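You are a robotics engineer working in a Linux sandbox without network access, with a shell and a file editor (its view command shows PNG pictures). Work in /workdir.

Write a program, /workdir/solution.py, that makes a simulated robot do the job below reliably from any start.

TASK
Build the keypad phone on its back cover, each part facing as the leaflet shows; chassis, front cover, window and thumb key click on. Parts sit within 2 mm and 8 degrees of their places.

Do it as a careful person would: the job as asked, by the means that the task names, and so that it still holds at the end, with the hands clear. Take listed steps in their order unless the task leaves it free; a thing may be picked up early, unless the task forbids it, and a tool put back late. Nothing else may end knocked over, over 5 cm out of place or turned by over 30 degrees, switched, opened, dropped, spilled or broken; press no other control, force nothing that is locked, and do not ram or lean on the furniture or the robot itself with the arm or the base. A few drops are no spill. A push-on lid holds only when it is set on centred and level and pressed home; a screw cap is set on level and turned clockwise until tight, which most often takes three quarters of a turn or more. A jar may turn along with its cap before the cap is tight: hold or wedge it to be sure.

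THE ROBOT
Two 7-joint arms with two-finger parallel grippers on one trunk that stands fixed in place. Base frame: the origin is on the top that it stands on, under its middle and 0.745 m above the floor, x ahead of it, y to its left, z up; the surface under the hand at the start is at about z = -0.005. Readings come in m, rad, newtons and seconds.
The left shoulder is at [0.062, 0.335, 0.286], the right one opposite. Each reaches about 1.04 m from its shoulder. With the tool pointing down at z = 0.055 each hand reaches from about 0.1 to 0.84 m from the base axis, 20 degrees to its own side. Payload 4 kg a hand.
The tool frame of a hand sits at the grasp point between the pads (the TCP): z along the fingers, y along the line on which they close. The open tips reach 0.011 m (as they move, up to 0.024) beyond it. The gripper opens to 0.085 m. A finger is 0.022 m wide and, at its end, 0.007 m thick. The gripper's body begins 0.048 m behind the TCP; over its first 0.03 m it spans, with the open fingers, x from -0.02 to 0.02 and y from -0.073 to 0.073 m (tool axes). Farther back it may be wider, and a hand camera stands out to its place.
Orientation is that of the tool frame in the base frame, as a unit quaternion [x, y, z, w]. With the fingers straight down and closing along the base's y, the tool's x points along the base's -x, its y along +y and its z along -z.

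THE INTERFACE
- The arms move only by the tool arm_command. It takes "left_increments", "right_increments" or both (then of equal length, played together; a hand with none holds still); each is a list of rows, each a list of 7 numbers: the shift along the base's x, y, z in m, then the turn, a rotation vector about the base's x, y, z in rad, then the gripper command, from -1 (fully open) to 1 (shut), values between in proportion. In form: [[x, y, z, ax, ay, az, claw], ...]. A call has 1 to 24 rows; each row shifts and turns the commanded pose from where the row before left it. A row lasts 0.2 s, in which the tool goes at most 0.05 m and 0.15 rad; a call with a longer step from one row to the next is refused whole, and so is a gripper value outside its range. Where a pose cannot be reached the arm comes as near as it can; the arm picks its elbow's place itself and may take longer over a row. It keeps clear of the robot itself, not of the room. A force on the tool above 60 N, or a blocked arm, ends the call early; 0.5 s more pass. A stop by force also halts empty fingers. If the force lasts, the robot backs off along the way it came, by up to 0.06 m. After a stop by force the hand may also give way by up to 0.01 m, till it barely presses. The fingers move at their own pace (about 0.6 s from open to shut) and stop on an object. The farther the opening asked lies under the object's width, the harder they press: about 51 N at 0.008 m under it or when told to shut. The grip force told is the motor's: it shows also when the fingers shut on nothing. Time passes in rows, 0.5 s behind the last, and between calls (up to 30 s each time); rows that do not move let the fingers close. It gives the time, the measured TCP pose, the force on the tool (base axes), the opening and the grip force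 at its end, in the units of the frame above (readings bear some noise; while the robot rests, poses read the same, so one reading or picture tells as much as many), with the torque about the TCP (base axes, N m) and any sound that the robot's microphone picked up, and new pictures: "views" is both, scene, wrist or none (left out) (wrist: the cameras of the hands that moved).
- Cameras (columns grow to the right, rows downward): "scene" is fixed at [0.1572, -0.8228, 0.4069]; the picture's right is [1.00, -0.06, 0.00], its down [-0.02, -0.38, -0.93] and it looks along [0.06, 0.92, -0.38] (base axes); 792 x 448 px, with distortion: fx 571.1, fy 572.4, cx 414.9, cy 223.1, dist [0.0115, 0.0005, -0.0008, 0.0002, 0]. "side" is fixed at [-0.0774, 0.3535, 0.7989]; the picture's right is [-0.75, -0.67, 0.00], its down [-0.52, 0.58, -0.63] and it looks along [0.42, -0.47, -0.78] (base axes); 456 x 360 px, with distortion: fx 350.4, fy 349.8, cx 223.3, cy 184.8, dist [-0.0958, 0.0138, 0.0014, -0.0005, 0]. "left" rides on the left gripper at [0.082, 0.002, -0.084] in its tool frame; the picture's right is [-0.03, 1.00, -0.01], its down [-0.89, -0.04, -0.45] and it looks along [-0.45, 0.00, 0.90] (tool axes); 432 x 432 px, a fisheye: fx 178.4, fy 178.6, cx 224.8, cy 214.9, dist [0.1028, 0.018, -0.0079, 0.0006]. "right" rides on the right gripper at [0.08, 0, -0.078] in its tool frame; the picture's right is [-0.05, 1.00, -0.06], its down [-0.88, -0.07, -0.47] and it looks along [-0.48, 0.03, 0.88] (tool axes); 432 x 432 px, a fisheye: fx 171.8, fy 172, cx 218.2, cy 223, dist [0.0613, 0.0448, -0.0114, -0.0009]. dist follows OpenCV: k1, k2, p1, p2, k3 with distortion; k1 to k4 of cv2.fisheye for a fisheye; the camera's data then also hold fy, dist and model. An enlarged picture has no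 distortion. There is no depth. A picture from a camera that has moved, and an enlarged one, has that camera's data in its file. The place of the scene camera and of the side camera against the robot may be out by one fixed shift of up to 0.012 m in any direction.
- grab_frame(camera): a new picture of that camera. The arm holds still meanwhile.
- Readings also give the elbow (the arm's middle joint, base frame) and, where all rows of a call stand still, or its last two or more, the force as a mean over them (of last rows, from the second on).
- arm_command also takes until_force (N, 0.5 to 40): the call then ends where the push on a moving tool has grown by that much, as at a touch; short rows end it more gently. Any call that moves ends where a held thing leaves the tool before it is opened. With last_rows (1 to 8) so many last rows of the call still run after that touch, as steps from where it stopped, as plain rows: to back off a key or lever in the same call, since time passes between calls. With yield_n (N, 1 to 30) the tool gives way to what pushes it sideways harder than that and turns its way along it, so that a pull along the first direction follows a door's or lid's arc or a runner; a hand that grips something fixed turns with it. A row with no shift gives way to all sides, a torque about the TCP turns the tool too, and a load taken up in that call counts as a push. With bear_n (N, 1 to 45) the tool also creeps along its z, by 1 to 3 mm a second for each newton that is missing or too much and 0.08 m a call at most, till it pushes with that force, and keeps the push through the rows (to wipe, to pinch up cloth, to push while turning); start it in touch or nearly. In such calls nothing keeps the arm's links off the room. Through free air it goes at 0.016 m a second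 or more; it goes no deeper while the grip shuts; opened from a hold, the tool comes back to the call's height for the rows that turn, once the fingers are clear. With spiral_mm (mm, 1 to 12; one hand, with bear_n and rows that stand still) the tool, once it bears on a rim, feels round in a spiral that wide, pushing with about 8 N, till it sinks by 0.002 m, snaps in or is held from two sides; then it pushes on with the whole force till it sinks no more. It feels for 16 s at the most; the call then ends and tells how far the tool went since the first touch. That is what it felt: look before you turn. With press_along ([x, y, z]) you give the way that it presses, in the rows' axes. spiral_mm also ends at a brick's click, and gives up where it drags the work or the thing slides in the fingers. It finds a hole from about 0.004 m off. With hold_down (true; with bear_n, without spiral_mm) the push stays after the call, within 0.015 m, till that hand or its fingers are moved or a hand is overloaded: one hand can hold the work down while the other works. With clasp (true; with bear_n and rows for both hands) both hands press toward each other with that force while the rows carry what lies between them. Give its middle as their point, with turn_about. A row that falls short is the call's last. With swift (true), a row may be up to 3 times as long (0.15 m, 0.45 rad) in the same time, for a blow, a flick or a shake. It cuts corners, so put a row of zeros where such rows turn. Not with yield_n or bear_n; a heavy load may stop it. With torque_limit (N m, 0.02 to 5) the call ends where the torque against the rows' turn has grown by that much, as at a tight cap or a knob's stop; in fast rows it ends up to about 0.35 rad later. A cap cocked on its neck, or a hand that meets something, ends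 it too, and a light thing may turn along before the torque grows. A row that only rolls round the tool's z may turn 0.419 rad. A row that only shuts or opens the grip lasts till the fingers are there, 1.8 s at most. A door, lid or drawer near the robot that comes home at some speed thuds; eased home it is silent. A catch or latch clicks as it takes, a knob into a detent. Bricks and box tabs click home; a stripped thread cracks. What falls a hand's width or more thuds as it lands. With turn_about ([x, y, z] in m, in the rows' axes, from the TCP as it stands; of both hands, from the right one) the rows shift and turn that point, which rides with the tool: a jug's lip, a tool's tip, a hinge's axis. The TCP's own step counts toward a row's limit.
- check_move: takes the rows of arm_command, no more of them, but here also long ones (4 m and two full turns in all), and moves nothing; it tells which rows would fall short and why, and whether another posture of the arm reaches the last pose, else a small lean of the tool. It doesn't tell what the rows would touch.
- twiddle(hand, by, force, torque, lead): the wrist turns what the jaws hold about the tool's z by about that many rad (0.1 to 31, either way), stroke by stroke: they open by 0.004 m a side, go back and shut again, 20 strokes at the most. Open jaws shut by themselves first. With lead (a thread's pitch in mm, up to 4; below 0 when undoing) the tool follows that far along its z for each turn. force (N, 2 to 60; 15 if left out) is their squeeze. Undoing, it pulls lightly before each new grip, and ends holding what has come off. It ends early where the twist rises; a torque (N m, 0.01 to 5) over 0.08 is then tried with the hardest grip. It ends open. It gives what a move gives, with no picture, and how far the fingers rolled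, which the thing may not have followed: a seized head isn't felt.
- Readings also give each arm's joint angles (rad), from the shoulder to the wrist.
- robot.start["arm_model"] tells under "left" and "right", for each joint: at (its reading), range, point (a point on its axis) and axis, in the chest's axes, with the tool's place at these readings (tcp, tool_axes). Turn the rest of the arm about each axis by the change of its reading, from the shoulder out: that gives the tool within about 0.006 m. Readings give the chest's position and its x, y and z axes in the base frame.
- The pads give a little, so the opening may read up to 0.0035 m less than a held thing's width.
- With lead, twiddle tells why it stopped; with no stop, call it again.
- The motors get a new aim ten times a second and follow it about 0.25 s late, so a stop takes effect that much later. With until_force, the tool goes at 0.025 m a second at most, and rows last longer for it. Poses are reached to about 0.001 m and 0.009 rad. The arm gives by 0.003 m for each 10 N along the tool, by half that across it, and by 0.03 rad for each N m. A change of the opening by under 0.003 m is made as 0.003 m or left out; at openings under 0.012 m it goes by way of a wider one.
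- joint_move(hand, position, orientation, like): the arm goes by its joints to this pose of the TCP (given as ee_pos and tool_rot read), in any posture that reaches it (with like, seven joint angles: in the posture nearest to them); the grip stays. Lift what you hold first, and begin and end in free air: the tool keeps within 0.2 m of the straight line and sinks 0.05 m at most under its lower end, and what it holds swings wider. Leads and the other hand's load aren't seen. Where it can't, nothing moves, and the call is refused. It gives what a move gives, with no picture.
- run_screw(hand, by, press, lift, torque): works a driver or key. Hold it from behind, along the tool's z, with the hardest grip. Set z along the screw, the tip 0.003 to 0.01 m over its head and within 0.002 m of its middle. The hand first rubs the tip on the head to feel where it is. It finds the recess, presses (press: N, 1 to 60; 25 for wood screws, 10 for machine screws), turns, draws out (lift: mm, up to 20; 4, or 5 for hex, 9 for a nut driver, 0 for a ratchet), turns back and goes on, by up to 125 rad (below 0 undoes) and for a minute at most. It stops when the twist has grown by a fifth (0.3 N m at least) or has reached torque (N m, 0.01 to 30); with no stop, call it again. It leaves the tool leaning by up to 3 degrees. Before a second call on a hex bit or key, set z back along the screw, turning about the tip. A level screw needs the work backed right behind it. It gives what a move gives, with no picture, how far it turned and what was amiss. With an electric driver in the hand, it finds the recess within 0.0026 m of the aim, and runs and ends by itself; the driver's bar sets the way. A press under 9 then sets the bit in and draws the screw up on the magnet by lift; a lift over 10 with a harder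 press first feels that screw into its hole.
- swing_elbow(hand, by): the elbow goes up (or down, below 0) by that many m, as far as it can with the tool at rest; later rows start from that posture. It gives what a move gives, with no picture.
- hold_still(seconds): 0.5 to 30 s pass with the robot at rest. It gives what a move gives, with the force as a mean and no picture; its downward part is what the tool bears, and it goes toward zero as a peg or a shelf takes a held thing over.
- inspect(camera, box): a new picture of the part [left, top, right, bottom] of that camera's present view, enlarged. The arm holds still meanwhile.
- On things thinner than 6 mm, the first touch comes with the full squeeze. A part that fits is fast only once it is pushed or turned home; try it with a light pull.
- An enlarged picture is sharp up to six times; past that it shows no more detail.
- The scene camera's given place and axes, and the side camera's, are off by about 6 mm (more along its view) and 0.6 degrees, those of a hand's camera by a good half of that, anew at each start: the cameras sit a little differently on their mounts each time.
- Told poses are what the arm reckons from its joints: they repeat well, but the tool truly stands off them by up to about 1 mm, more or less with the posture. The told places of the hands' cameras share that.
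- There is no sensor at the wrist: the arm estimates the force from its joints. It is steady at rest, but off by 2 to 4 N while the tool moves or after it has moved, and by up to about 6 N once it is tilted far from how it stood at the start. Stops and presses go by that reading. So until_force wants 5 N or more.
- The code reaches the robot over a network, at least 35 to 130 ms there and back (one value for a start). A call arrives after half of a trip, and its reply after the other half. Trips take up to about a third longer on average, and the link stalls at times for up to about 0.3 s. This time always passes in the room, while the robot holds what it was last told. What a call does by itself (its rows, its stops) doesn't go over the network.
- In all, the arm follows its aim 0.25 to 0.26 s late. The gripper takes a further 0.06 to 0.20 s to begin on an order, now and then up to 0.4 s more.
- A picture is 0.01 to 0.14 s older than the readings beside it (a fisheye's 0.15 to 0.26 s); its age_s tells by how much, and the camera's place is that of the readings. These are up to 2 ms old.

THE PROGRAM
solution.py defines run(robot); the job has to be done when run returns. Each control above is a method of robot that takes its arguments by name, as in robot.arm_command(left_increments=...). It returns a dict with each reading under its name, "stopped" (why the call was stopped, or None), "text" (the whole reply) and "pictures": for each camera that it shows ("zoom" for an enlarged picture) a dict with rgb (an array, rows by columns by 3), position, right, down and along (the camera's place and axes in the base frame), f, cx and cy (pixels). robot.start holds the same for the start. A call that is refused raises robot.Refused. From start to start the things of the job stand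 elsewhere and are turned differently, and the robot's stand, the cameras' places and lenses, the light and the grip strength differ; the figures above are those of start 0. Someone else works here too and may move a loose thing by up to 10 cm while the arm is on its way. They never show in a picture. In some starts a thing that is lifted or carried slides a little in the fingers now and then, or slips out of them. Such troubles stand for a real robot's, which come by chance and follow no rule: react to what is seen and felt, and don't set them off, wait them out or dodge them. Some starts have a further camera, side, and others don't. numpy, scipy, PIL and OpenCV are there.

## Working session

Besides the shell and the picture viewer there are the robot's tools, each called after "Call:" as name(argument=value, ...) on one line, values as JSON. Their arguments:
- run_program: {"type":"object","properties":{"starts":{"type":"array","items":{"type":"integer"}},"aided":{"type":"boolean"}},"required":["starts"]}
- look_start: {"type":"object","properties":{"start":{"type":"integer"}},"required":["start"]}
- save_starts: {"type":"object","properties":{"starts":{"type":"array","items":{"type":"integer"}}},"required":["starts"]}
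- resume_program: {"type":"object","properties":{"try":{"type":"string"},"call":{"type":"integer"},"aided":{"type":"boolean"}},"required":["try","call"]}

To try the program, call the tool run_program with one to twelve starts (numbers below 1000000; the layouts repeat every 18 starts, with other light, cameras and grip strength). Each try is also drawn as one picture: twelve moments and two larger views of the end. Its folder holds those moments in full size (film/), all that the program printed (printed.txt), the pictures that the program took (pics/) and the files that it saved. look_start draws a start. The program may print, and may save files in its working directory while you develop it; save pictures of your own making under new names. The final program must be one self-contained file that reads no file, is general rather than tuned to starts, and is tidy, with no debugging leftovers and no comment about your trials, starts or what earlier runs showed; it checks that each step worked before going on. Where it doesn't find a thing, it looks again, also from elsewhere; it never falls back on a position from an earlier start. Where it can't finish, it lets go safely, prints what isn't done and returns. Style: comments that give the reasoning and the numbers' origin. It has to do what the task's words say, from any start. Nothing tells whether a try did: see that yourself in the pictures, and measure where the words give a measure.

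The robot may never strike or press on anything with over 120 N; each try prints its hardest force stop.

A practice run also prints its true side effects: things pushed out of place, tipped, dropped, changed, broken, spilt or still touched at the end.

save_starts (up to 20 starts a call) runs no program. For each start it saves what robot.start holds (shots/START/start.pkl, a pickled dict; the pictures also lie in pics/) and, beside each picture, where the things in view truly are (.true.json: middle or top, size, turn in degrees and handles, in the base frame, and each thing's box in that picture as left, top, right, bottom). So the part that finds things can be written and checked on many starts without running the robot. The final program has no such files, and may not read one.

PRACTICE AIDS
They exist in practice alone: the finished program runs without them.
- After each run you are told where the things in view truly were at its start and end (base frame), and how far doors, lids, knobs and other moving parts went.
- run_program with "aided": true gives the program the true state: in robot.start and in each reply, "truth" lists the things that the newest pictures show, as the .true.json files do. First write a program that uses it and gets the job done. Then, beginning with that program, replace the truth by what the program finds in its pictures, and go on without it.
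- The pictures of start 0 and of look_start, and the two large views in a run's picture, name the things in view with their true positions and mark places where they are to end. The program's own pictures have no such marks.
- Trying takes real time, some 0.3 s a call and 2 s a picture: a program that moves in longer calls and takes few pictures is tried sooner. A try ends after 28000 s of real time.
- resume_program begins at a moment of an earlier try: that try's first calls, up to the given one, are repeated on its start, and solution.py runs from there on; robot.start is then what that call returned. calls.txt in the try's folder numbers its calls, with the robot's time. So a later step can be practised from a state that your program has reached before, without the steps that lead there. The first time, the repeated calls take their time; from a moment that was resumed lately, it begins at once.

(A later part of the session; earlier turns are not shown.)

```bash
cd /workdir && dev/build.sh dev/debug.py && cat dev/src/00_head.py dev/src/10_models.py dev/src/45_grasp.py dev/src/50_arm.py
```

```text
"""Build the keypad phone on its back cover.

Lengths are in mm and poses are 4 x 4 matrices in the base frame; metres appear
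only where the robot is called.
"""
import contextlib
import itertools
from collections import Counter, namedtuple

import cv2
import numpy as np
from scipy.spatial.transform import Rotation


# ------------------------------------------------------------------ poses

def shift(x=0.0, y=0.0, z=0.0):
    pose = np.eye(4)
    pose[:3, 3] = x, y, z
    return pose


def turn(x=0.0, y=0.0, z=0.0):
    """The pose of a rotation vector."""
    pose = np.eye(4)
    pose[:3, :3] = cv2.Rodrigues(np.array([x, y, z], float))[0]
    return pose


def nudge(six):
    """The pose of three shifts and a rotation vector."""
    return shift(*six[:3]) @ turn(*six[3:6])


def inv(pose):
    return np.linalg.inv(pose)


def apply(pose, points):
    return np.asarray(points, float) @ pose[:3, :3].T + pose[:3, 3]


def rotvec(pose):
    return Rotation.from_matrix(pose[:3, :3]).as_rotvec()


def placed(pose, point):
    """The same orientation at another point."""
    pose = pose.copy()
    pose[:3, 3] = point
    return pose


def heading(pose):
    return np.arctan2(pose[1, 0], pose[0, 0])


def tilt(pose):
    """The angle between a part's top side and the vertical."""
    return np.arccos(np.clip(pose[2, 2], -1, 1))


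def wrap(angle, period=2 * np.pi):
    return (angle + period / 2) % period - period / 2


def norm(vectors):
    return np.linalg.norm(vectors, axis=-1)


def unit(vectors):
    return vectors / np.maximum(norm(vectors), 1e-9)[..., None]


def ring(point, radius):
    angles = np.arange(8) * np.pi / 4
    return point + radius * np.stack([np.cos(angles), np.sin(angles), 0 * angles], axis=1)


UP = np.array([0.0, 0.0, 1.0])
# Fingers straight down, closing along y, the hand camera on the robot's side.
DOWN = np.diag([-1.0, 1.0, -1.0, 1.0])


# ------------------------------------------------------------------ shapes

Slab = namedtuple("Slab", "colour w h z0 z1 x y r kind")


def box(colour, w, h, z0, z1, x=0.0, y=0.0, r=0.0):
    """A prism on a w x h rectangle with corners of radius r."""
    return Slab(colour, w, h, z0, z1, x, y, r, "solid")


def disc(colour, d, z0, z1, x=0.0, y=0.0):
    return box(colour, d, d, z0, z1, x, y, d / 2)


def cut(*args, **kwargs):
    """A hollow in the solids listed before it."""
    return box(*args, **kwargs)._replace(kind="cut")


def mark(colour, w, h, z, x=0.0, y=0.0, r=0.0):
    """A flat patch of another colour on a face at height z."""
    return Slab(colour, w, h, z, z, x, y, r, "mark")


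def dot(colour, d, z, x=0.0, y=0.0):
    return mark(colour, d, d, z, x, y, d / 2)


SHAPES = {
    "back cover": [
        box("yellow", 52, 118, 0, 4.9, r=8), cut("yellow", 48, 114, 1.8, 4.9, r=6), dot("black", 8, 1.8, y=44),
        *[dot("black", 1.3, 1.8, 6.6 * np.cos(a), 20 + 6.6 * np.sin(a)) for a in np.radians(range(0, 360, 20))]],
    "camera": [box("black", 12, 12, 0.4, 6, r=1.2), box("orange", 12, 12, 6, 7, r=1.2)],
    "speaker": [disc("black", 20, 0.4, 4.7), disc("steel", 12.8, 6.85, 6.9)],
    "battery": [box("blue", 36, 54, 0.5, 7.5, r=1.5), *[mark("gold", 4, 5.6, 7.5, x, 24.2) for x in (-6, 0, 6)]],
    "chassis": [box("black", 52, 118, 0, 7, r=8), mark("steel", 30, 60, 7, y=-18)],
    "buzzer": [disc("brass", 12, 0, 5.5), disc("gold", 10.9, 5.95, 6)],
    "earpiece": [box("red", 14, 9, 0.4, 6, r=1.5), mark("black", 10, 4, 6)],
    "board": [
        box("green", 44, 92, 0, 3, r=1.5), mark("steel", 24.8, 23.3, 3, y=25.8), mark("black", 16.4, 3.5, 3, y=8.9),
        *[dot("gold", 5.7, 3, x, -10.2 - 6.94 * row) for x in (-10.66, 0, 10.66) for row in range(5)]],
    "screen": [
        box("steel", 38, 40, 0.3, 4.1, r=1), mark("glass", 35, 32, 4.1, y=2.5), mark("orange", 22, 4.5, 4.1, y=-17)],
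    "keypad": [
        box("grey", 40, 40, 0.5, 4, r=1.5), box("grey", 35.6, 35.6, 4, 7, r=2), disc("white", 5, 7, 8.7, y=11.2),
        mark("green", 8.4, 8.4, 7, -12, 11.2), mark("red", 8.4, 8.4, 7, 12, 11.2),
        *[mark("white", 10.1, 4.7, 7, x, 2.16 - 5.49 * row) for x in (-11.2, 0, 11.2) for row in range(4)]],
    "front cover": [
        box("yellow", 52, 118, 0, 9.5, r=8), mark("black", 16, 2.4, 9.5, y=47),
        box("brown", 43, 45, 9.5, 11.3, y=15), cut("brown", 40.6, 42.6, 9.5, 11.3, y=15),
        cut("yellow", 34.8, 36.8, 7.5, 9.5, y=15, r=1.5), cut("yellow", 37.2, 37.2, 7.5, 9.5, y=-33, r=2.5),
        cut("yellow", 48, 114, 0, 7.5, r=6)],
    "window": [box("black", 39.6, 41.6, 0.8, 2.4, r=1.4), mark("clear", 33, 35, 2.4, r=0.8)],
    "thumb key": [disc("steel", 12.4, 0, 3.9)],
}

# A disc has the same outline either way up. The speaker's magnet tells its top, the thumb key's socket its underside.
TELLTALES = {"speaker": SHAPES["speaker"][1], "thumb key": disc("grey", 6.6, 0, 0.05)}

# The four stops that hold the back cover mirror the room, so they count only as hiding what is behind them.
STOPS = [*[box("unseen", 9.6, 18, 0, 7, x=x) for x in (-30.8, 30.8)],
         *[box("unseen", 18, 9.6, 0, 7, y=y) for y in (-63.8, 63.8)]]

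# The lips round the small parts' seats, which hide their lower halves.
LIPS = {"back cover": [box("yellow", 16, 16, 1.8, 4.8, y=44, r=2), cut("yellow", 13.4, 13.4, 1.8, 4.8, y=44, r=1.2),
                       disc("yellow", 24, 1.8, 4.8, y=20), cut("yellow", 21.4, 21.4, 1.8, 4.8, y=20, r=10.7)],
        "chassis": [box("black", 17.6, 12.6, 7, 9.5, 9, 47, r=2), disc("black", 15.5, 7, 9.5, -13, 47)]}

# seat: where the part's underside belongs, in the back cover's axes; period: the turn in degrees after
# which it looks the same (0 if round); tips: how far over its underside the fingertips go; press: the spot
# on its top that takes a fingertip; clicks: whether it snaps on.
# The pads ride up over a side of which they cover less than about 3.2 mm. So flat parts are gripped deep, even
# though the fingers then land on the lips round the seat and the part falls the last 1 to 2 mm into its lead-in.
Part = namedtuple("Part", "seat period tips press clicks")
PARTS = {      # in the leaflet's order
    "back cover": Part((0, 0, 0), 360, 0, None, False),
    "camera": Part((0, 44, 1.8), 90, 2.6, (0, 0, 7), False),
    "speaker": Part((0, 20, 1.8), 0, 0.5, (0, 0, 6.9), False),
    "battery": Part((0, -25.4, 1.8), 360, 3.3, (0, 0, 7.5), False),
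    "chassis": Part((0, 0, 5), 360, 2.5, (0, 0, 7), True),
    "earpiece": Part((9, 47, 12), 180, 0.9, (0, 0, 6), False),
    "buzzer": Part((-13, 47, 12), 0, 0.8, (0, 0, 6), False),
    "board": Part((0, -9, 12), 360, -0.6, (0, 0, 3), False),
    "keypad": Part((0, -33, 15), 360, 0, (0, -5, 7), False),
    "screen": Part((0, 15, 15), 360, 0, (0, 0, 4.1), False),
    "front cover": Part((0, 0, 12), 360, 2.5, (0, -5, 11.3), True),
    "window": Part((0, 15, 21.5), 180, -1.3, (0, 0, 2.4), True),
    "thumb key": Part((0, -21.8, 22), 0, 0.3, (0, 0, 4.6), True),
}


# ------------------------------------------------------------------ ways to grip

# tool: where the hand closes; hold: the part's pose in the tool frame; room: the gap beside each finger
# on the way down; spare: how much higher the fingers might just still grip; purpose: "seat" if the part can
# go straight onto the phone, "aside" if it must be set down and gripped anew, "turn" to turn it over.
Grasp = namedtuple("Grasp", "cost tool hold width room spare purpose")

FACES = [np.eye(4), turn(x=np.pi), *(turn(*angle * axis) for axis in np.eye(3)[:2] for angle in (-np.pi / 2, np.pi / 2))]


def resting(shape, pose):
    """A frame in the middle of the face that a part lies on, z up, and the part's size along its axes."""
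    face = max(FACES, key=lambda face: (pose @ face)[2, 2])
    size = np.abs(face[:3, :3].T) @ (shape.body.w, shape.body.h, shape.height)
    return pose @ shift(*shape.middle) @ face @ shift(z=-size[2] / 2), size


def finger_points(width, room):
    """The undersides of both fingers while they close on a part, in the tool frame.

    The tips have rounded corners, and a bracket stands out behind each pad from 10 mm up.
    """
    tips = [(x, y, up) for x, up in ((-11, 4), (-9, 1), (-6, 0), (-3, 0), (0, 0), (3, 0), (6, 0), (9, 1), (11, 4))
            for y in np.linspace(1.5, 7 + room, 5)]
    brackets = [(x, y + room, up) for x in (-8, 0, 8) for y, up in ((11, 10), (16, 14), (21, 20))]
    return np.array([(x, side * (width / 2 + y), tip_reach(width) - up) for x, y, up in tips + brackets for side in (-1, 1)])


def grasps(name, shape, pose, scale):
    """The ways to take a part by two opposite sides, each with a cost for how awkward it is."""
    part = PARTS[name]
    frame, size = resting(shape, pose)
    facing = pose[:3, 2] @ frame[:3, 2]
    upright = facing > 0.9
    for spin in range(0, 360, 15 if shape.round and abs(facing) > 0.9 else 90):
        across = frame @ turn(z=np.radians(spin))
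        width, length = size[:2] if spin % 180 == 0 else size[1::-1]
        if width > WIDE - 10:
            continue
        # A round part looks the same turned, so any closing line counts as its width.
        alike = upright and shape.round
        fits_seat = alike or upright and spin % 180 == 0
        offsets = [0, -4, 4] + ([-15, 15, -30, 30] if length > 80 else [-length / 2, length / 2])
        # Near a column the hand has to lean, and it can lean farther back than toward its camera.
        for offset, lean, room in itertools.product(offsets, np.radians(range(-30, 51, 10)), (4, 2)):
            # The seats leave room for fingers only at mid-length; the shells are gripped from outside the phone.
            direct = fits_seat and (abs(offset) <= 4 or length > 100) and abs(lean) < (0.4 if shape.small else 0.6)
            tips = part.tips * scale if direct else min(0.8, part.tips)
            # A leaning finger grips with the lower corner of its tip, 7 mm off its middle.
            tool = (across @ shift(y=offset, z=tips + abs(lean)) @ turn(z=np.pi / 2) @ DOWN @ turn(y=lean)
                    @ shift(x=7 * np.sign(lean), z=-tip_reach(width)))
            hold = inv(tool) @ (across if alike else pose)
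            on_pad = apply(hold, shape.middle)[0]
            if shape.small and (abs(on_pad) > 7.5 if lean == 0 else offset != 0):
                continue
            cost = 6 * abs(lean) + 0.15 * abs(offset) ** 0.7 + (room < 4)
            purpose = "seat" if direct else "aside"
            if not upright and lean < 0.2 and hold[0, 2] > -0.4 and abs(hold[1, 2]) < 0.5:
                # Leaning back lifts the camera's side; the part should then touch down before the pad's corner.
                purpose, cost = "turn", cost + 0.3 * on_pad - (30 * hold[0, 2] if hold[2, 2] > 0.7 else 0)
            spare = (shape.body.z1 if upright else size[2]) - tips - 2
            yield Grasp(cost + 6 * (purpose == "aside"), tool, hold, width, room, max(spare, 0), purpose)


def assembly(names, scale):
    """The phone built so far, in its stops, as one shape. Hollow parts come first, so as to cut no others."""
    slabs = []
    for name in sorted(names, key=lambda name: (name != "front cover", name != "back cover")):
        x, y, z = PARTS[name].seat
        slabs += [s._replace(x=s.x + x, y=s.y + y, z0=s.z0 + z, z1=s.z1 + z) for s in SHAPES[name] + LIPS.get(name, [])]
    return Shape(slabs + STOPS, scale)


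# ------------------------------------------------------------------ arms

class Trouble(Exception):
    """A step did not work as planned; the caller looks again and retries."""


WIDE = 80.0      # keeps the fingers out of the picture, and off their end stops, where the gap reads wrong
READY = np.array([300.0, 0.0, 370.0])      # over the middle of what both arms reach
WRIST = (0, 0, -312)
# Balls (x, y, z, radius) in the tool frame round the camera, the two knuckles, the palm and the wrist.
HAND = np.array([(82, 0, -84, 35), (0, 50, -60, 25), (0, -50, -60, 25), (0, 0, -130, 55), (*WRIST, 80)], float)


def yaw(tool):
    """The turn of a tool about the vertical from DOWN, taken from its closing line, which a lean leaves alone."""
    return np.arctan2(-tool[0, 1], tool[1, 1])


class Arm:
    """One arm with its gripper and hand camera."""

    ROW_MM, ROW_RAD = 40.0, 0.14      # a row may take 50 mm and 0.15 rad

    def __init__(self, robot, side):
        self.robot, self.side = robot, side
        self.sign = 1 if side == "left" else -1
        chest = 1000 * np.array(robot.start["chest position"])
        self.shoulder = chest + 1000 * np.array(robot.start["arm_model"][side]["point"][0]) * (1, 1, 0)
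        self.posts = self.shoulder[:2] * [(1, 1), (1, -1), (0, 0)]      # both arms' columns and the head's pole
        self.snapped = False
        self.read(robot.start)
        self.aim, self.opening = self.pose, WIDE
        self.lens = View(robot.start["pictures"][side])
        self.mount = inv(self.pose) @ self.lens.told
        self.camera_fix, self.gains = np.eye(4), np.ones(3)
        self.finger_views = []

    def read(self, reply):
        self.pose = shift(*1000 * np.array(reply[self.side + "_ee_pos"]))
        self.pose[:3, :3] = Rotation.from_quat(reply[self.side + "_tool_rot"]).as_matrix()
        self.gap = 1000 * reply[self.side + "_finger_gap"]
        self.force = np.array(reply[self.side + "_ft_force"])
        self.joints = np.array(reply[self.side + "_joint angles"])
        self.listen(reply)

    def listen(self, reply):
        """A catch snaps as it takes, and pops as it lets go again."""
        heard = str(reply.get("heard"))
        if "snap" in heard or "pop" in heard:
            self.snapped = heard.rfind("snap") > heard.rfind("pop")
        if reply.get("heard") or reply.get("stopped"): note("   !!", reply.get("heard"), reply.get("stopped"), self.pose[:3, 3], self.force)  #DEV

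    def row(self, start, goal):
        return np.r_[(goal[:3, 3] - start[:3, 3]) / 1000, rotvec(goal @ inv(start)), 1 - 2 * self.opening / 85]

    def follow(self, *path, pace=ROW_MM, rest=0, **options):
        """Go through the poses at `pace` mm a row, then stand for `rest` rows."""
        rows = []
        path = [*path, *[path[-1]] * rest]
        for start, goal in zip([self.aim, *path], path):
            row = self.row(start, goal)
            count = max(1, int(np.ceil(max(1000 * norm(row[:3]) / pace, norm(row[3:6]) / self.ROW_RAD))))
            rows += [[*(row[:6] / count).tolist(), float(row[6])]] * count
        for first in range(0, len(rows), 24):
            reply = self.robot.arm_command(**{self.side + "_increments": rows[first:first + 24]}, **options)
            self.read(reply)
            if reply["stopped"]:
                self.aim = self.pose
                raise Trouble(reply["stopped"])
        self.aim = path[-1]

    def move(self, *path, rest=2, **options):
        """Follow a path in free air. Rows are relative, so counting on from the measured pose keeps errors from adding up."""
        self.follow(*path, rest=rest, **options)
        self.aim = self.pose

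    def can_follow(self, path):
        rows = [self.row(a, b).tolist() for a, b in zip([self.aim, *path], path)]
        try:
            verdict = self.robot.check_move(**{self.side + "_increments": rows})["text"]
        except self.robot.Refused:
            note("   check refused")  #DEV
            return False
        if "short" in verdict: note("   no way", self.side, path[-1][:3, 3], np.degrees([yaw(path[-1]), np.pi - tilt(path[-1])]), verdict[:110].replace("\n", " "))  #DEV
        return "short" not in verdict

    def servo(self, goal, tolerance):
        """Correct the aim by the measured pose. The motors take it in steps of 1 mm and half a degree."""
        for _ in range(4):
            spin = rotvec(goal @ inv(self.pose))
            spin *= np.abs(spin) > 0.008
            tips = (0, 0, tip_reach(self.gap))
            miss = apply(goal, tips) - apply(self.pose, tips)
            miss *= np.abs(miss) > tolerance
            if not (miss.any() or spin.any()):
                return
            if norm(miss) > 5:
                raise Trouble("the arm does not get to its aim")
            self.move(placed(turn(*spin) @ self.aim, self.aim[:3, 3] + np.round(miss)))
            if _ > 1: note("   servo", _, miss, np.degrees(spin), self.pose[:3, 3] - goal[:3, 3], self.joints)  #DEV

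    def set_opening(self, opening):
        self.opening = opening
        self.follow(self.aim, rest=3)

    def rise(self, height, **options):
        if self.aim[2, 3] < height:
            self.follow(placed(self.aim, [*self.aim[:2, 3], height]), **options)

    def swing(self, pose, joints):
        """Go by the joints, which also puts the arm into a known posture.

        The tool may stray and sink 50 mm on the way, so it starts well over the leaflet's top at 290 mm.
        """
        for inward in (0, 0.3, 0.6):      # stretched out, the arm cannot rise straight up
            x, y = self.aim[:2, 3] + inward * (READY[:2] - self.aim[:2, 3])
            path = [shift(z=40) @ self.aim, placed(self.aim, (x, y, 380))]
            if self.aim[2, 3] < 340 and self.can_follow(path):
                self.follow(*path)
        self.read(self.robot.joint_move(
            hand=self.side, position=(pose[:3, 3] / 1000).tolist(),
            orientation=Rotation.from_matrix(pose[:3, :3]).as_quat().tolist(), like=joints))
        self.aim = self.pose

    def park(self):
        """Fold up high over the arm's own column, clear of the other arm and of the wall."""
        self.swing(shift(220, 388 * self.sign, 500) @ turn(z=1.39 * self.sign) @ DOWN,
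                   [-0.35, -0.25, 0, 1.3, 0, 2.0, 2.1])

    def get_ready(self):
        """Elbow up and the hand over the work."""
        self.swing(shift(*READY + (0, 60 * self.sign, 0)) @ DOWN, [0.8, 0.2, 0, 1.6, 0, 1.4, 2.3])

    def raise_elbow(self):
        """Wide turns of the hand swing the elbow out sideways, where it could meet the wall."""
        if abs(self.joints[2]) > 0.5:
            before = self.joints  #DEV
            with contextlib.suppress(self.robot.Refused):
                self.read(self.robot.swing_elbow(hand=self.side, by=0.2))
                note("   elbow", before, self.joints, six(inv(self.aim) @ self.pose))  #DEV
                self.aim = self.pose

    def bearing(self, point):
        return np.arctan2(point[1] - self.shoulder[1], point[0] - self.shoulder[0])

    def roll(self, tool):
        """The angle of the last joint with the elbow up; its range ends at 3.05 rad either way."""
        return wrap(np.pi + self.sign * (self.bearing(apply(tool, WRIST)) - yaw(tool)))

    def strain(self, tool):
        """By about how many mm a pose is out of easy reach, or too near a column or the head's pole.

        The elbow's range keeps the wrist 255 to 720 mm from the shoulder.
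        """
        balls = apply(tool, HAND[:, :3])
        stretch = norm(balls[-1] - self.shoulder)
        crowding = (HAND[:, 3:] + 50 - norm(balls[:, None, :2] - self.posts)).max()
        return max(0, 265 - stretch, stretch - 705) + max(0, crowding) + 30 * max(0, abs(self.roll(tool)) - 2.9)

    def route(self, goal, height, via=None):
        """Up to `height`, across and down to the goal, turning the way that the last joint has room for.

        With `via`, all of the turning is done over that point.
        """
        start = self.aim
        first, last = (turn(z=-self.bearing(pose[:3, 3])) @ pose for pose in (start, goal))
        wanted = self.sign * (self.joints[6] - self.roll(goal))
        swing = wanted + wrap(yaw(last) - yaw(first) - wanted)
        lean = rotvec(turn(z=-swing) @ last @ inv(first))
        a, b = (np.r_[pose[:2, 3], max(pose[2, 3], height)] for pose in (start, goal))
        if via is None:
            steps = int(min(8, 1 + norm(b - a) / 80 + abs(swing) / 0.7))
            stations = zip(np.linspace(a, b, steps + 1), np.linspace(0, 1, steps + 1))
        else:
            via = np.r_[via[:2], max(a[2], b[2])]
            stations = [*zip(np.linspace(a, via, 4), [0] * 4), *zip([via] * 5, np.arange(1, 6) / 6),
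                        *zip(np.linspace(via, b, 4), [1] * 4)]
        path = []
        for point, done in stations:
            pose = placed(turn(z=self.bearing(point) + swing * done) @ turn(*lean * done) @ first, point)
            # A straight line may pass nearer to the column than the elbow can fold.
            out = apply(pose, WRIST) - self.shoulder
            path.append(shift(*unit(out * (1, 1, 0)) * max(0, 262 - norm(out))) @ pose)
        return [*path, goal]

    def zoom(self, points):
        """An enlarged picture that just holds these points."""
        pixels = self.lens.pixels(apply(inv(self.pose @ self.mount @ self.camera_fix), points))
        size = self.lens.rgb.shape[0]
        low, high = np.clip(pixels.min(0), 0, size), np.clip(pixels.max(0), 0, size)
        half = max((high - low).max() / 2, size / 13)      # no more detail past six times
        middle = np.clip((low + high) / 2, half, size - half)
        frame = [int(round(v)) for v in (*(middle - half), *(middle + half))]
        reply = self.robot.inspect(camera=self.side, box=frame)
        self.listen(reply)
        view = View(reply["pictures"]["zoom"], self)
        keep(view); view.gains = self.gains  #DEV
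        return view

    def study_fingers(self):
        """Picture both pads at two openings; they tell where the camera sits on the hand and how it tints."""
        views = []
        for opening in (30, WIDE):
            self.set_opening(opening)
            for y in (-opening / 2 - 3, opening / 2 + 3):
                ends = [(0, y, tip_reach(opening) - 42), (15, y, tip_reach(opening) + 8)]
                views.append(self.zoom(apply(self.pose, ends)))
        self.camera_fix = rough_camera_fix(views)
        self.gains, self.finger_views = white_balance(views), views
        note("gains", self.side, self.gains)  #DEV
```

```bash
cd /workdir && cat dev/src/60_bench.py
```

```text
# ------------------------------------------------------------------ the bench: moving about and looking

# Places of the camera about what it looks at (ahead, left, up), far enough apart to give its height
# and off the vertical, where the lamp glares. The fingers are then 70 mm up and clear the leaflet's foot.
CLOSE_EYES = [(-45, 55, 165), (-45, -55, 165), (-100, 0, 165), (-95, 90, 165), (-95, -90, 165),
              (0, 110, 165), (0, -110, 165)]
SIDE_EYES = [(-20, 110, 150), (-20, -110, 150)]
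COVER_EYES = [(-60, 0, 260), (-30, 80, 160), (-30, -80, 160), (-80, 0, 170)]
# Places of the tool (x, y either side) from which the whole bench is pictured, taken in turn.
SURVEY_SPOTS = [(340, 170), (390, 110), (310, 130)]
LEAFLET_SLOPE = np.radians(54)
BLOCK, MAT = 7.0, 4.0      # height of the blocks that some parts lie on; thickness of the mat


class Bench:
    """What is known about the work, and the moves that find it out. One arm works at a time."""

    def __init__(self, robot):
        self.robot = robot
        self.arms = [Arm(robot, side) for side in ("right", "left")]
        self.arm = None
        self.refusals = Counter()      # by arm: how often it could not reach or find the present part
        # Each arm misjudges its place by up to 1 mm and each camera has its own brightness.
        self.phones, self.mat_colours = {}, {}
        self.scale, self.shapes, self.built = None, {}, None
        self.seated = ["back cover"]
        self.guesses = {}              # by loose part: [(score, pose)], the likeliest first
        self.misses = []               # where the present part was expected in vain
        self.axes = np.eye(4)          # on the mat under the phone, x toward the leaflet
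        self.mat_bounds = np.array([(-100, -260), (120, 260)])      # in those axes; on the safe side until seen
        self.survey_spots = itertools.cycle(SURVEY_SPOTS)
        self.free_spots = None         # rows of x, y and the bare mat's radius round that point

    @property
    def phone(self):
        return self.phones[self.arm]

    @property
    def floor(self):
        return self.axes[2, 3]

    def missing(self):
        return [name for name in PARTS if name not in self.seated]

    def loose(self, but=None):
        """(shape, pose) of the loose parts, where they most likely lie."""
        return [(self.shapes[name], self.guesses[name][0][1]) for name in self.missing()
                if name != but and self.guesses.get(name)]

    def off_mat(self, points):
        """How far points lie outside the mat's edges; negative on it."""
        local = apply(inv(self.axes), points)[..., :2]
        return np.maximum(self.mat_bounds[0] - local, local - self.mat_bounds[1]).max(-1)

    # ---- moving

    def intrusion(self, tool):
        """How deep the hand reaches into the table, the leaflet or the next work place.

        The leaflet leans back from the mat's far edge; a rack of tall things stands 125 mm left of its far left corner.
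        """
        tips = [(0, y, 10, 12) for y in (-self.arm.opening / 2, self.arm.opening / 2)]
        balls = np.vstack([HAND, tips])
        ahead, left, up = apply(inv(self.axes @ shift(*self.mat_bounds[1])) @ tool, balls[:, :3]).T
        leaflet = np.minimum((ahead - 5) * np.sin(LEAFLET_SLOPE) - up * np.cos(LEAFLET_SLOPE), 295 - up)
        rack = np.minimum(ahead + 15, left - 105)
        return max(0, (np.maximum(leaflet, rack) + balls[:, 3]).max(), (balls[:, 3] - up)[:len(HAND)].max())

    def awkwardness(self, tool, arm=None):
        """A cost in the units of a grasp's."""
        turned = abs(wrap(yaw(tool) - heading(self.axes)))
        return 0.3 * (arm or self.arm).strain(tool) + self.intrusion(tool) + 0.15 * turned

    def travel(self, goal, height=None, then=()):
        """Go to a pose if there is a way there and on through the poses in `then`; tells whether there was."""
        arm = self.arm
        arm.raise_elbow()
        pace = arm.ROW_MM if height is None else 20      # a part that slips at 0.1 m/s does not fly far
        height = self.floor + 65 if height is None else height
        allowed = max(self.intrusion(arm.aim), self.intrusion(goal)) + 2
        for via in (None, apply(self.axes, (0, 0, 0))):
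            paths = (arm.route(goal, height + extra, via) for extra in (0, 30, 70, 130, 260))
            path = next((path for path in paths if max(map(self.intrusion, path)) <= allowed), None)
            if path and arm.can_follow([*path, *then]):
                arm.move(*path, pace=pace, rest=3)
                return True
        return False

    def no_way(self, aim):
        """Put the arm back into its plain posture, and favour the other one for the next try."""
        self.refusals[self.arm] += 1
        self.arm.get_ready()
        return Trouble(f"the {self.arm.side} arm finds no way to {aim}")

    def use(self, arm):
        if arm is not self.arm:
            if self.arm:
                self.arm.park()
            self.arm = arm
            arm.get_ready()
            note("ARM", arm.side)  #DEV
        if not arm.finger_views:
            arm.study_fingers()
        if self.phones and arm not in self.phones and not self.measure_cover(next(iter(self.phones.values()))):
            raise self.no_way("measure the phone")

    # ---- looking

    def look_at(self, point, radius, eyes=CLOSE_EYES, count=2, axes=None):
        """Pictures of a circle from `count` places. The hand turns about the point where it has to."""
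        arm = self.arm
        arm.rise(self.floor + 65)
        arm.opening = WIDE
        options = []
        for (rank, eye), spin in itertools.product(enumerate(eyes), np.radians(range(-150, 181, 30))):
            frame = placed(self.axes if axes is None else axes, point) @ turn(z=spin)
            tool = frame @ shift(*eye) @ DOWN @ shift(*-arm.mount[:3, 3])
            lift = self.intrusion(tool) / np.cos(LEAFLET_SLOPE)
            tool = shift(z=lift) @ tool
            options.append((self.awkwardness(tool) + 0.02 * lift + abs(np.sin(spin)) + 0.3 * rank, tool))
        views = []
        for _, tool in sorted(options, key=lambda option: option[0])[:40]:
            eye = (tool @ arm.mount)[:3, 3]
            if all(norm(eye - view.told[:3, 3]) > 85 for view in views) and self.travel(tool):
                views.append(arm.zoom(ring(point, radius)))
                if len(views) == count:
                    return views
        raise self.no_way("look from")

    def picture_bench(self):
        """Enlarged pictures of the left and of the right of the bench, overlapping in the middle."""
        arm = self.arm
        x, y = next(self.survey_spots)
        arm.rise(self.floor + 65)
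        arm.opening = WIDE
        halves = []
        for sign in (1, -1):
            # Leaning back by 0.15 rad moves the fingers out of the way of the far parts.
            if self.travel(shift(x, sign * y, 330) @ turn(y=0.15) @ DOWN):
                corners = itertools.product(range(-60, 570, 210), range(-200, 490, 230))
                halves.append((sign, [arm.zoom([(u + du, sign * (v + dv), 0) for du in (-10, 105, 220)
                                                for dv in (-10, 115, 240)]) for u, v in corners]))
        return halves

    def maps(self, halves):
        """Each half as one picture, true to scale 9 mm up, about where the parts' tops are."""
        for _, views in halves:
            for view in views:
                view.pose = view.told @ self.arm.camera_fix
        return [overhead(views, (-60, 145 * sign - 345), (570, 145 * sign + 345), self.floor + 9, 1.0)
                for sign, views in halves]

    def measure_cover(self, guess):
        """Calibrate the arm's camera on the back cover; tells whether that was there."""
        arm = self.arm
        # The phone's long side points at the leaflet.
        self.axes = placed(turn(z=wrap(heading(guess) + np.pi / 2, np.pi)), guess[:3, 3])
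        views = self.look_at(guess[:3, 3], 85, COVER_EYES, 4)
        trials = []
        for scale in [self.scale] if self.scale else np.linspace(0.88, 1.12, 13):
            pose, vote = align(views, Shape(SHAPES["back cover"], scale), guess, (14, 14, 24))
            trials.append((vote, (pose, scale)))
        fix, (pose, scale) = arm.camera_fix, best_of(trials)[1]
        for _ in range(2):
            fix, pose, scale, shares = calibrate(arm.finger_views, views, fix, pose, scale)
        # The outline is the same end for end; the lens hole and the grille tell the top.
        shape = Shape(SHAPES["back cover"], scale)
        ends = [judge(views, shape, pose @ turn(z=spin), [0.5] * 3 + [0.002] * 3, radius=1.2) for spin in (0, np.pi)]
        note("cover", arm.side, six(fix), six(pose), "%.4f" % scale, np.array(shares), ends[0][0], ends[1][0])  #DEV
        if ends[1][0] > ends[0][0]:
            fix, pose, scale, shares = calibrate(arm.finger_views, views, fix, ends[1][1], scale)
        if min(shares[-len(views):]) < 0.25:
            return False
        arm.camera_fix, self.phones[arm] = fix, pose
        self.axes = placed(turn(z=wrap(heading(pose) + np.pi / 2, np.pi)), pose[:3, 3])
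        beside = apply(pose, [(x, y, 0) for x in (-42, -36, 36, 42) for y in range(-60, 61, 6)])
        self.mat_colours[arm] = np.median([sample(view.rgb, view.project(beside)) for view in views], axis=(0, 1))
        self.scale = (scale + (self.scale or scale)) / 2
        self.shapes = {name: Shape(slabs, self.scale) for name, slabs in SHAPES.items()}
        self.built = assembly(self.seated, self.scale)
        return True

    def find_cover(self):
        """Find and measure the back cover, then spot the other parts in the same pictures."""
        halves = self.picture_bench()
        shape = Shape(SHAPES["back cover"])
        found = [search(view, "back cover", shape, 3) for view in self.maps(halves)]
        # A drawing on the leaflet is not at the table's height, so the two halves put it in different places.
        pairs = [(a[0] * b[0], a[1], b[1]) for a, b in itertools.product(found[0], found[-1])
                 if norm(a[1][:2, 3] - b[1][:2, 3]) < 30] if found else []
        for _, one, other in sorted(pairs, key=lambda pair: -pair[0])[:2]:
            middle = (one[:2, 3] + other[:2, 3]) / 2
            if self.measure_cover(shift(*middle) @ turn(z=heading(one))):
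                return self.read_maps(self.maps(halves))
        raise Trouble("the back cover is not to be seen")

    def survey(self):
        self.read_maps(self.maps(self.picture_bench()))

    def read_maps(self, maps):
        """Note the mat's edges, its free spots and where each missing part may be."""
        if not maps:
            raise self.no_way("picture the bench")
        mat, free = [], []
        for view in maps:
            bare = (mat_like(cv2.medianBlur(view.rgb, 5), self.mat_colours[self.arm]) & view.seen).astype(np.uint8)
            _, labels, sizes, _ = cv2.connectedComponentsWithStats(cv2.morphologyEx(bare, cv2.MORPH_OPEN, np.ones((7, 7))))
            mat.append(view.spots[(sizes[:, cv2.CC_STAT_AREA] > 5000)[labels] & (labels > 0)])
            room = cv2.distanceTransform(bare, cv2.DIST_L2, 5)
            free.append(np.dstack([view.spots[..., :2], room])[::10, ::10].reshape(-1, 3))
        mat = apply(inv(self.axes), np.concatenate(mat))[:, :2]
        if len(mat):
            self.mat_bounds = np.percentile(mat, (0.2, 99.8), axis=0)
        self.free_spots = np.concatenate(free)

        # Small parts resemble details of large ones and the leaflet's drawings, so such places count for less.
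        taken = [(Shape([box("unseen", 76, 142, 0, 7)], self.scale), self.phone)]

        def credit(point):
            covered = any(outside(shape.body, apply(inv(pose), point)) < 1 for shape, pose in taken)
            behind = apply(inv(self.axes), point)[0] - self.mat_bounds[1, 0]
            on_robot = np.abs(point[:2] - self.arm.posts).max(1).min() < 55      # its feet are 100 mm square
            if on_robot or self.off_mat(point) > 200 or behind > 100:      # farther than anyone moves a part
                return 0.0
            return 0.3 if covered or behind > 5 else 1.0

        note("mat", self.mat_bounds.ravel())  #DEV
        for name in sorted(self.missing(), key=lambda name: -self.shapes[name].radius * (name != "thumb key")):
            shape, guesses = self.shapes[name], []
            found = [(score * credit(apply(pose, shape.middle)), pose)
                     for view in maps for score, pose in search(view, name, shape, 14 if shape.round else 4)]
            for score, pose in sorted(found, key=lambda item: -item[0]):
                if score > 0.03 and all(norm(pose[:2, 3] - kept[:2, 3]) > 12 for _, kept in guesses):
                    guesses.append((score, pose))
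            self.guesses[name] = guesses
            taken += [(shape, pose) for score, pose in guesses[:1] if score > 0.15]
            note("  spot", name, *["%.2f %s" % (s, np.round(p[:2, 3])) for s, p in guesses[:3]])  #DEV

    def look_for(self, name, guess):
        """Look closely where a part is guessed to be: (score, pose, pictures)."""
        shape = self.shapes[name]
        point = apply(guess, shape.middle)
        over_phone = outside(self.shapes["back cover"].body, apply(inv(self.phone), point)) < 0
        point[2] = self.floor + (self.built.height - 4 if over_phone else 4)
        for _ in range(3):
            views = self.look_at(point, shape.radius + 20)
            guess = shift(*point - apply(guess, shape.middle)) @ guess
            score, pose = pin_down(views, name, shape, guess, shape.radius + 25)
            note(" look", name, point, "%.2f" % score, six(pose) if score else "", tag(name, views, pose))  #DEV
            if score < 0.15:
                break
            if norm(apply(pose, shape.middle) - point) < 12:
                return score, pose, views
            point = apply(pose, shape.middle)      # well off the middle it may be cut off, so look again
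        return 0.0, guess, views

    def likeliest(self, guesses):
        """The best of (score, pose) guesses; each miss at a place halves its score."""
        return best_of((score * 0.5 ** sum(norm(pose[:2, 3] - miss[:2]) < 12 for miss in self.misses), pose)
                       for score, pose in guesses)[1]

    def find(self, name, choose_arm):
        """The exact pose of a loose part, and close pictures of it. If it is not where it was, the bench is searched anew."""
        doubtful = []
        for look in range(8):
            last = look == 7      # with no clear match anywhere, the best of the doubtful ones will do
            if look in (1, 4):
                self.survey()
            guess = self.likeliest(doubtful if last else self.guesses[name])
            if guess is None:
                continue
            self.use(choose_arm(name, guess))
            self.misses.append(guess[:3, 3])      # also if the arm does not get there
            score, pose, views = self.look_for(name, guess)
            if score > 0.22 and (last or convincing(name, self.shapes[name], score, pose, guess)):
                pose = self.refine(name, pose, views)
                self.guesses[name] = [(score, pose), *(other for other in self.guesses[name] if other[1] is not guess)]
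                self.misses.pop()
                return pose, views
            self.misses.append(guess[:3, 3])
            if score > 0.22:
                doubtful.append((score, pose))
        self.refusals[self.arm] += 1      # the other arm's camera may do better
        raise Trouble("it is not to be seen")

    def refine(self, name, pose, views):
        """Settle what the outline leaves open: which way a disc or a part on its side faces, and the exact height."""
        shape = self.shapes[name]
        if abs(pose[2, 2]) < 0.7 and shape.small:
            edgewise = turn(z=np.arctan2(pose[1, 2], pose[0, 2]) + np.pi / 2)
            views = self.look_at(apply(pose, shape.middle), shape.radius + 15, SIDE_EYES, axes=edgewise)
        pose = right_way_round(views, name, shape, pose, self.scale)
        if seems_symmetric(name) and tilt(pose) < 0.8:      # of the turns that look alike, the nearest to the phone's
            turned = heading(pose) - heading(self.phone)
            pose = pose @ turn(z=wrap(turned, np.radians(PARTS[name].period)) - turned)
        tag(name, views, pose)  #DEV
        frame, _ = resting(shape, pose)
        # A level part lies on the table, the mat or a block; that tells its height about as well as the pictures do.
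        step = min(self.phone[2, 3] + np.array([-MAT, 0, BLOCK * self.scale]) - frame[2, 3], key=abs)
        if tilt(frame) < 0.015 and abs(step) < 2:
            pose, _ = fit(views, shape, shift(z=0.6 * step) @ pose, [1, 1, 0.05, 0.002, 0.002, 0.02], radius=1.2)
        return pose

    def relief(self, name, pose, views):
        """A function that tells how high things stand at points round a part, the part itself left out."""
        shape = self.shapes[name]
        half = int(shape.radius) + 30
        corner = apply(pose, shape.middle)[:2] - half
        xs, ys = np.meshgrid(*[np.arange(2.0 * half)] * 2)
        ground = np.dstack([xs + corner[0], ys + corner[1], 0 * xs + self.phone[2, 3]])
        phone = [(self.built, self.phone)] * bool(norm(pose[:2, 3] - self.phone[:2, 3]) < half + 75)
        shown, bare = np.zeros((2, *xs.shape), bool)
        for view in views:
            eye, pixels = view.pose[:3, 3], view.project(ground)
            hits = cast([(shape, pose), *phone, *hand_things(view)], eye, unit(ground - eye).reshape(-1, 3))
            in_sight = view.covers(pixels) & np.isinf(hits.depth).reshape(xs.shape)
            shown |= in_sight
            bare |= in_sight & mat_like(sample(cv2.medianBlur(view.rgb, 5), pixels), self.mat_colours[self.arm])
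        # What hides the mat from every side is taken for a block; specks under 3 mm are print or fringes.
        off_mat = self.off_mat(ground)
        blocks = cv2.erode((shown & ~bare & (off_mat < -3)).astype(np.uint8), np.ones((3, 3)))
        heights = np.where(cv2.dilate(blocks, np.ones((5, 5))), BLOCK * self.scale, np.where(off_mat < 8, 0, -MAT))
        if phone:
            above = ground.reshape(-1, 3) + 50 * UP
            heights = np.maximum(heights, 50 - cast(phone, above, np.tile(-UP, (len(above), 1))).depth.reshape(xs.shape))
        for other, other_pose in self.loose(but=name):      # their height is not known, so as if on a block
            heights[(outside(other.body, apply(inv(other_pose), ground)) < 3) & ~bare] = BLOCK + other.height + 1
        heights = (heights + self.phone[2, 3]).astype(np.float32)
        return lambda points: sample(heights, points[:, :2] - corner)
```

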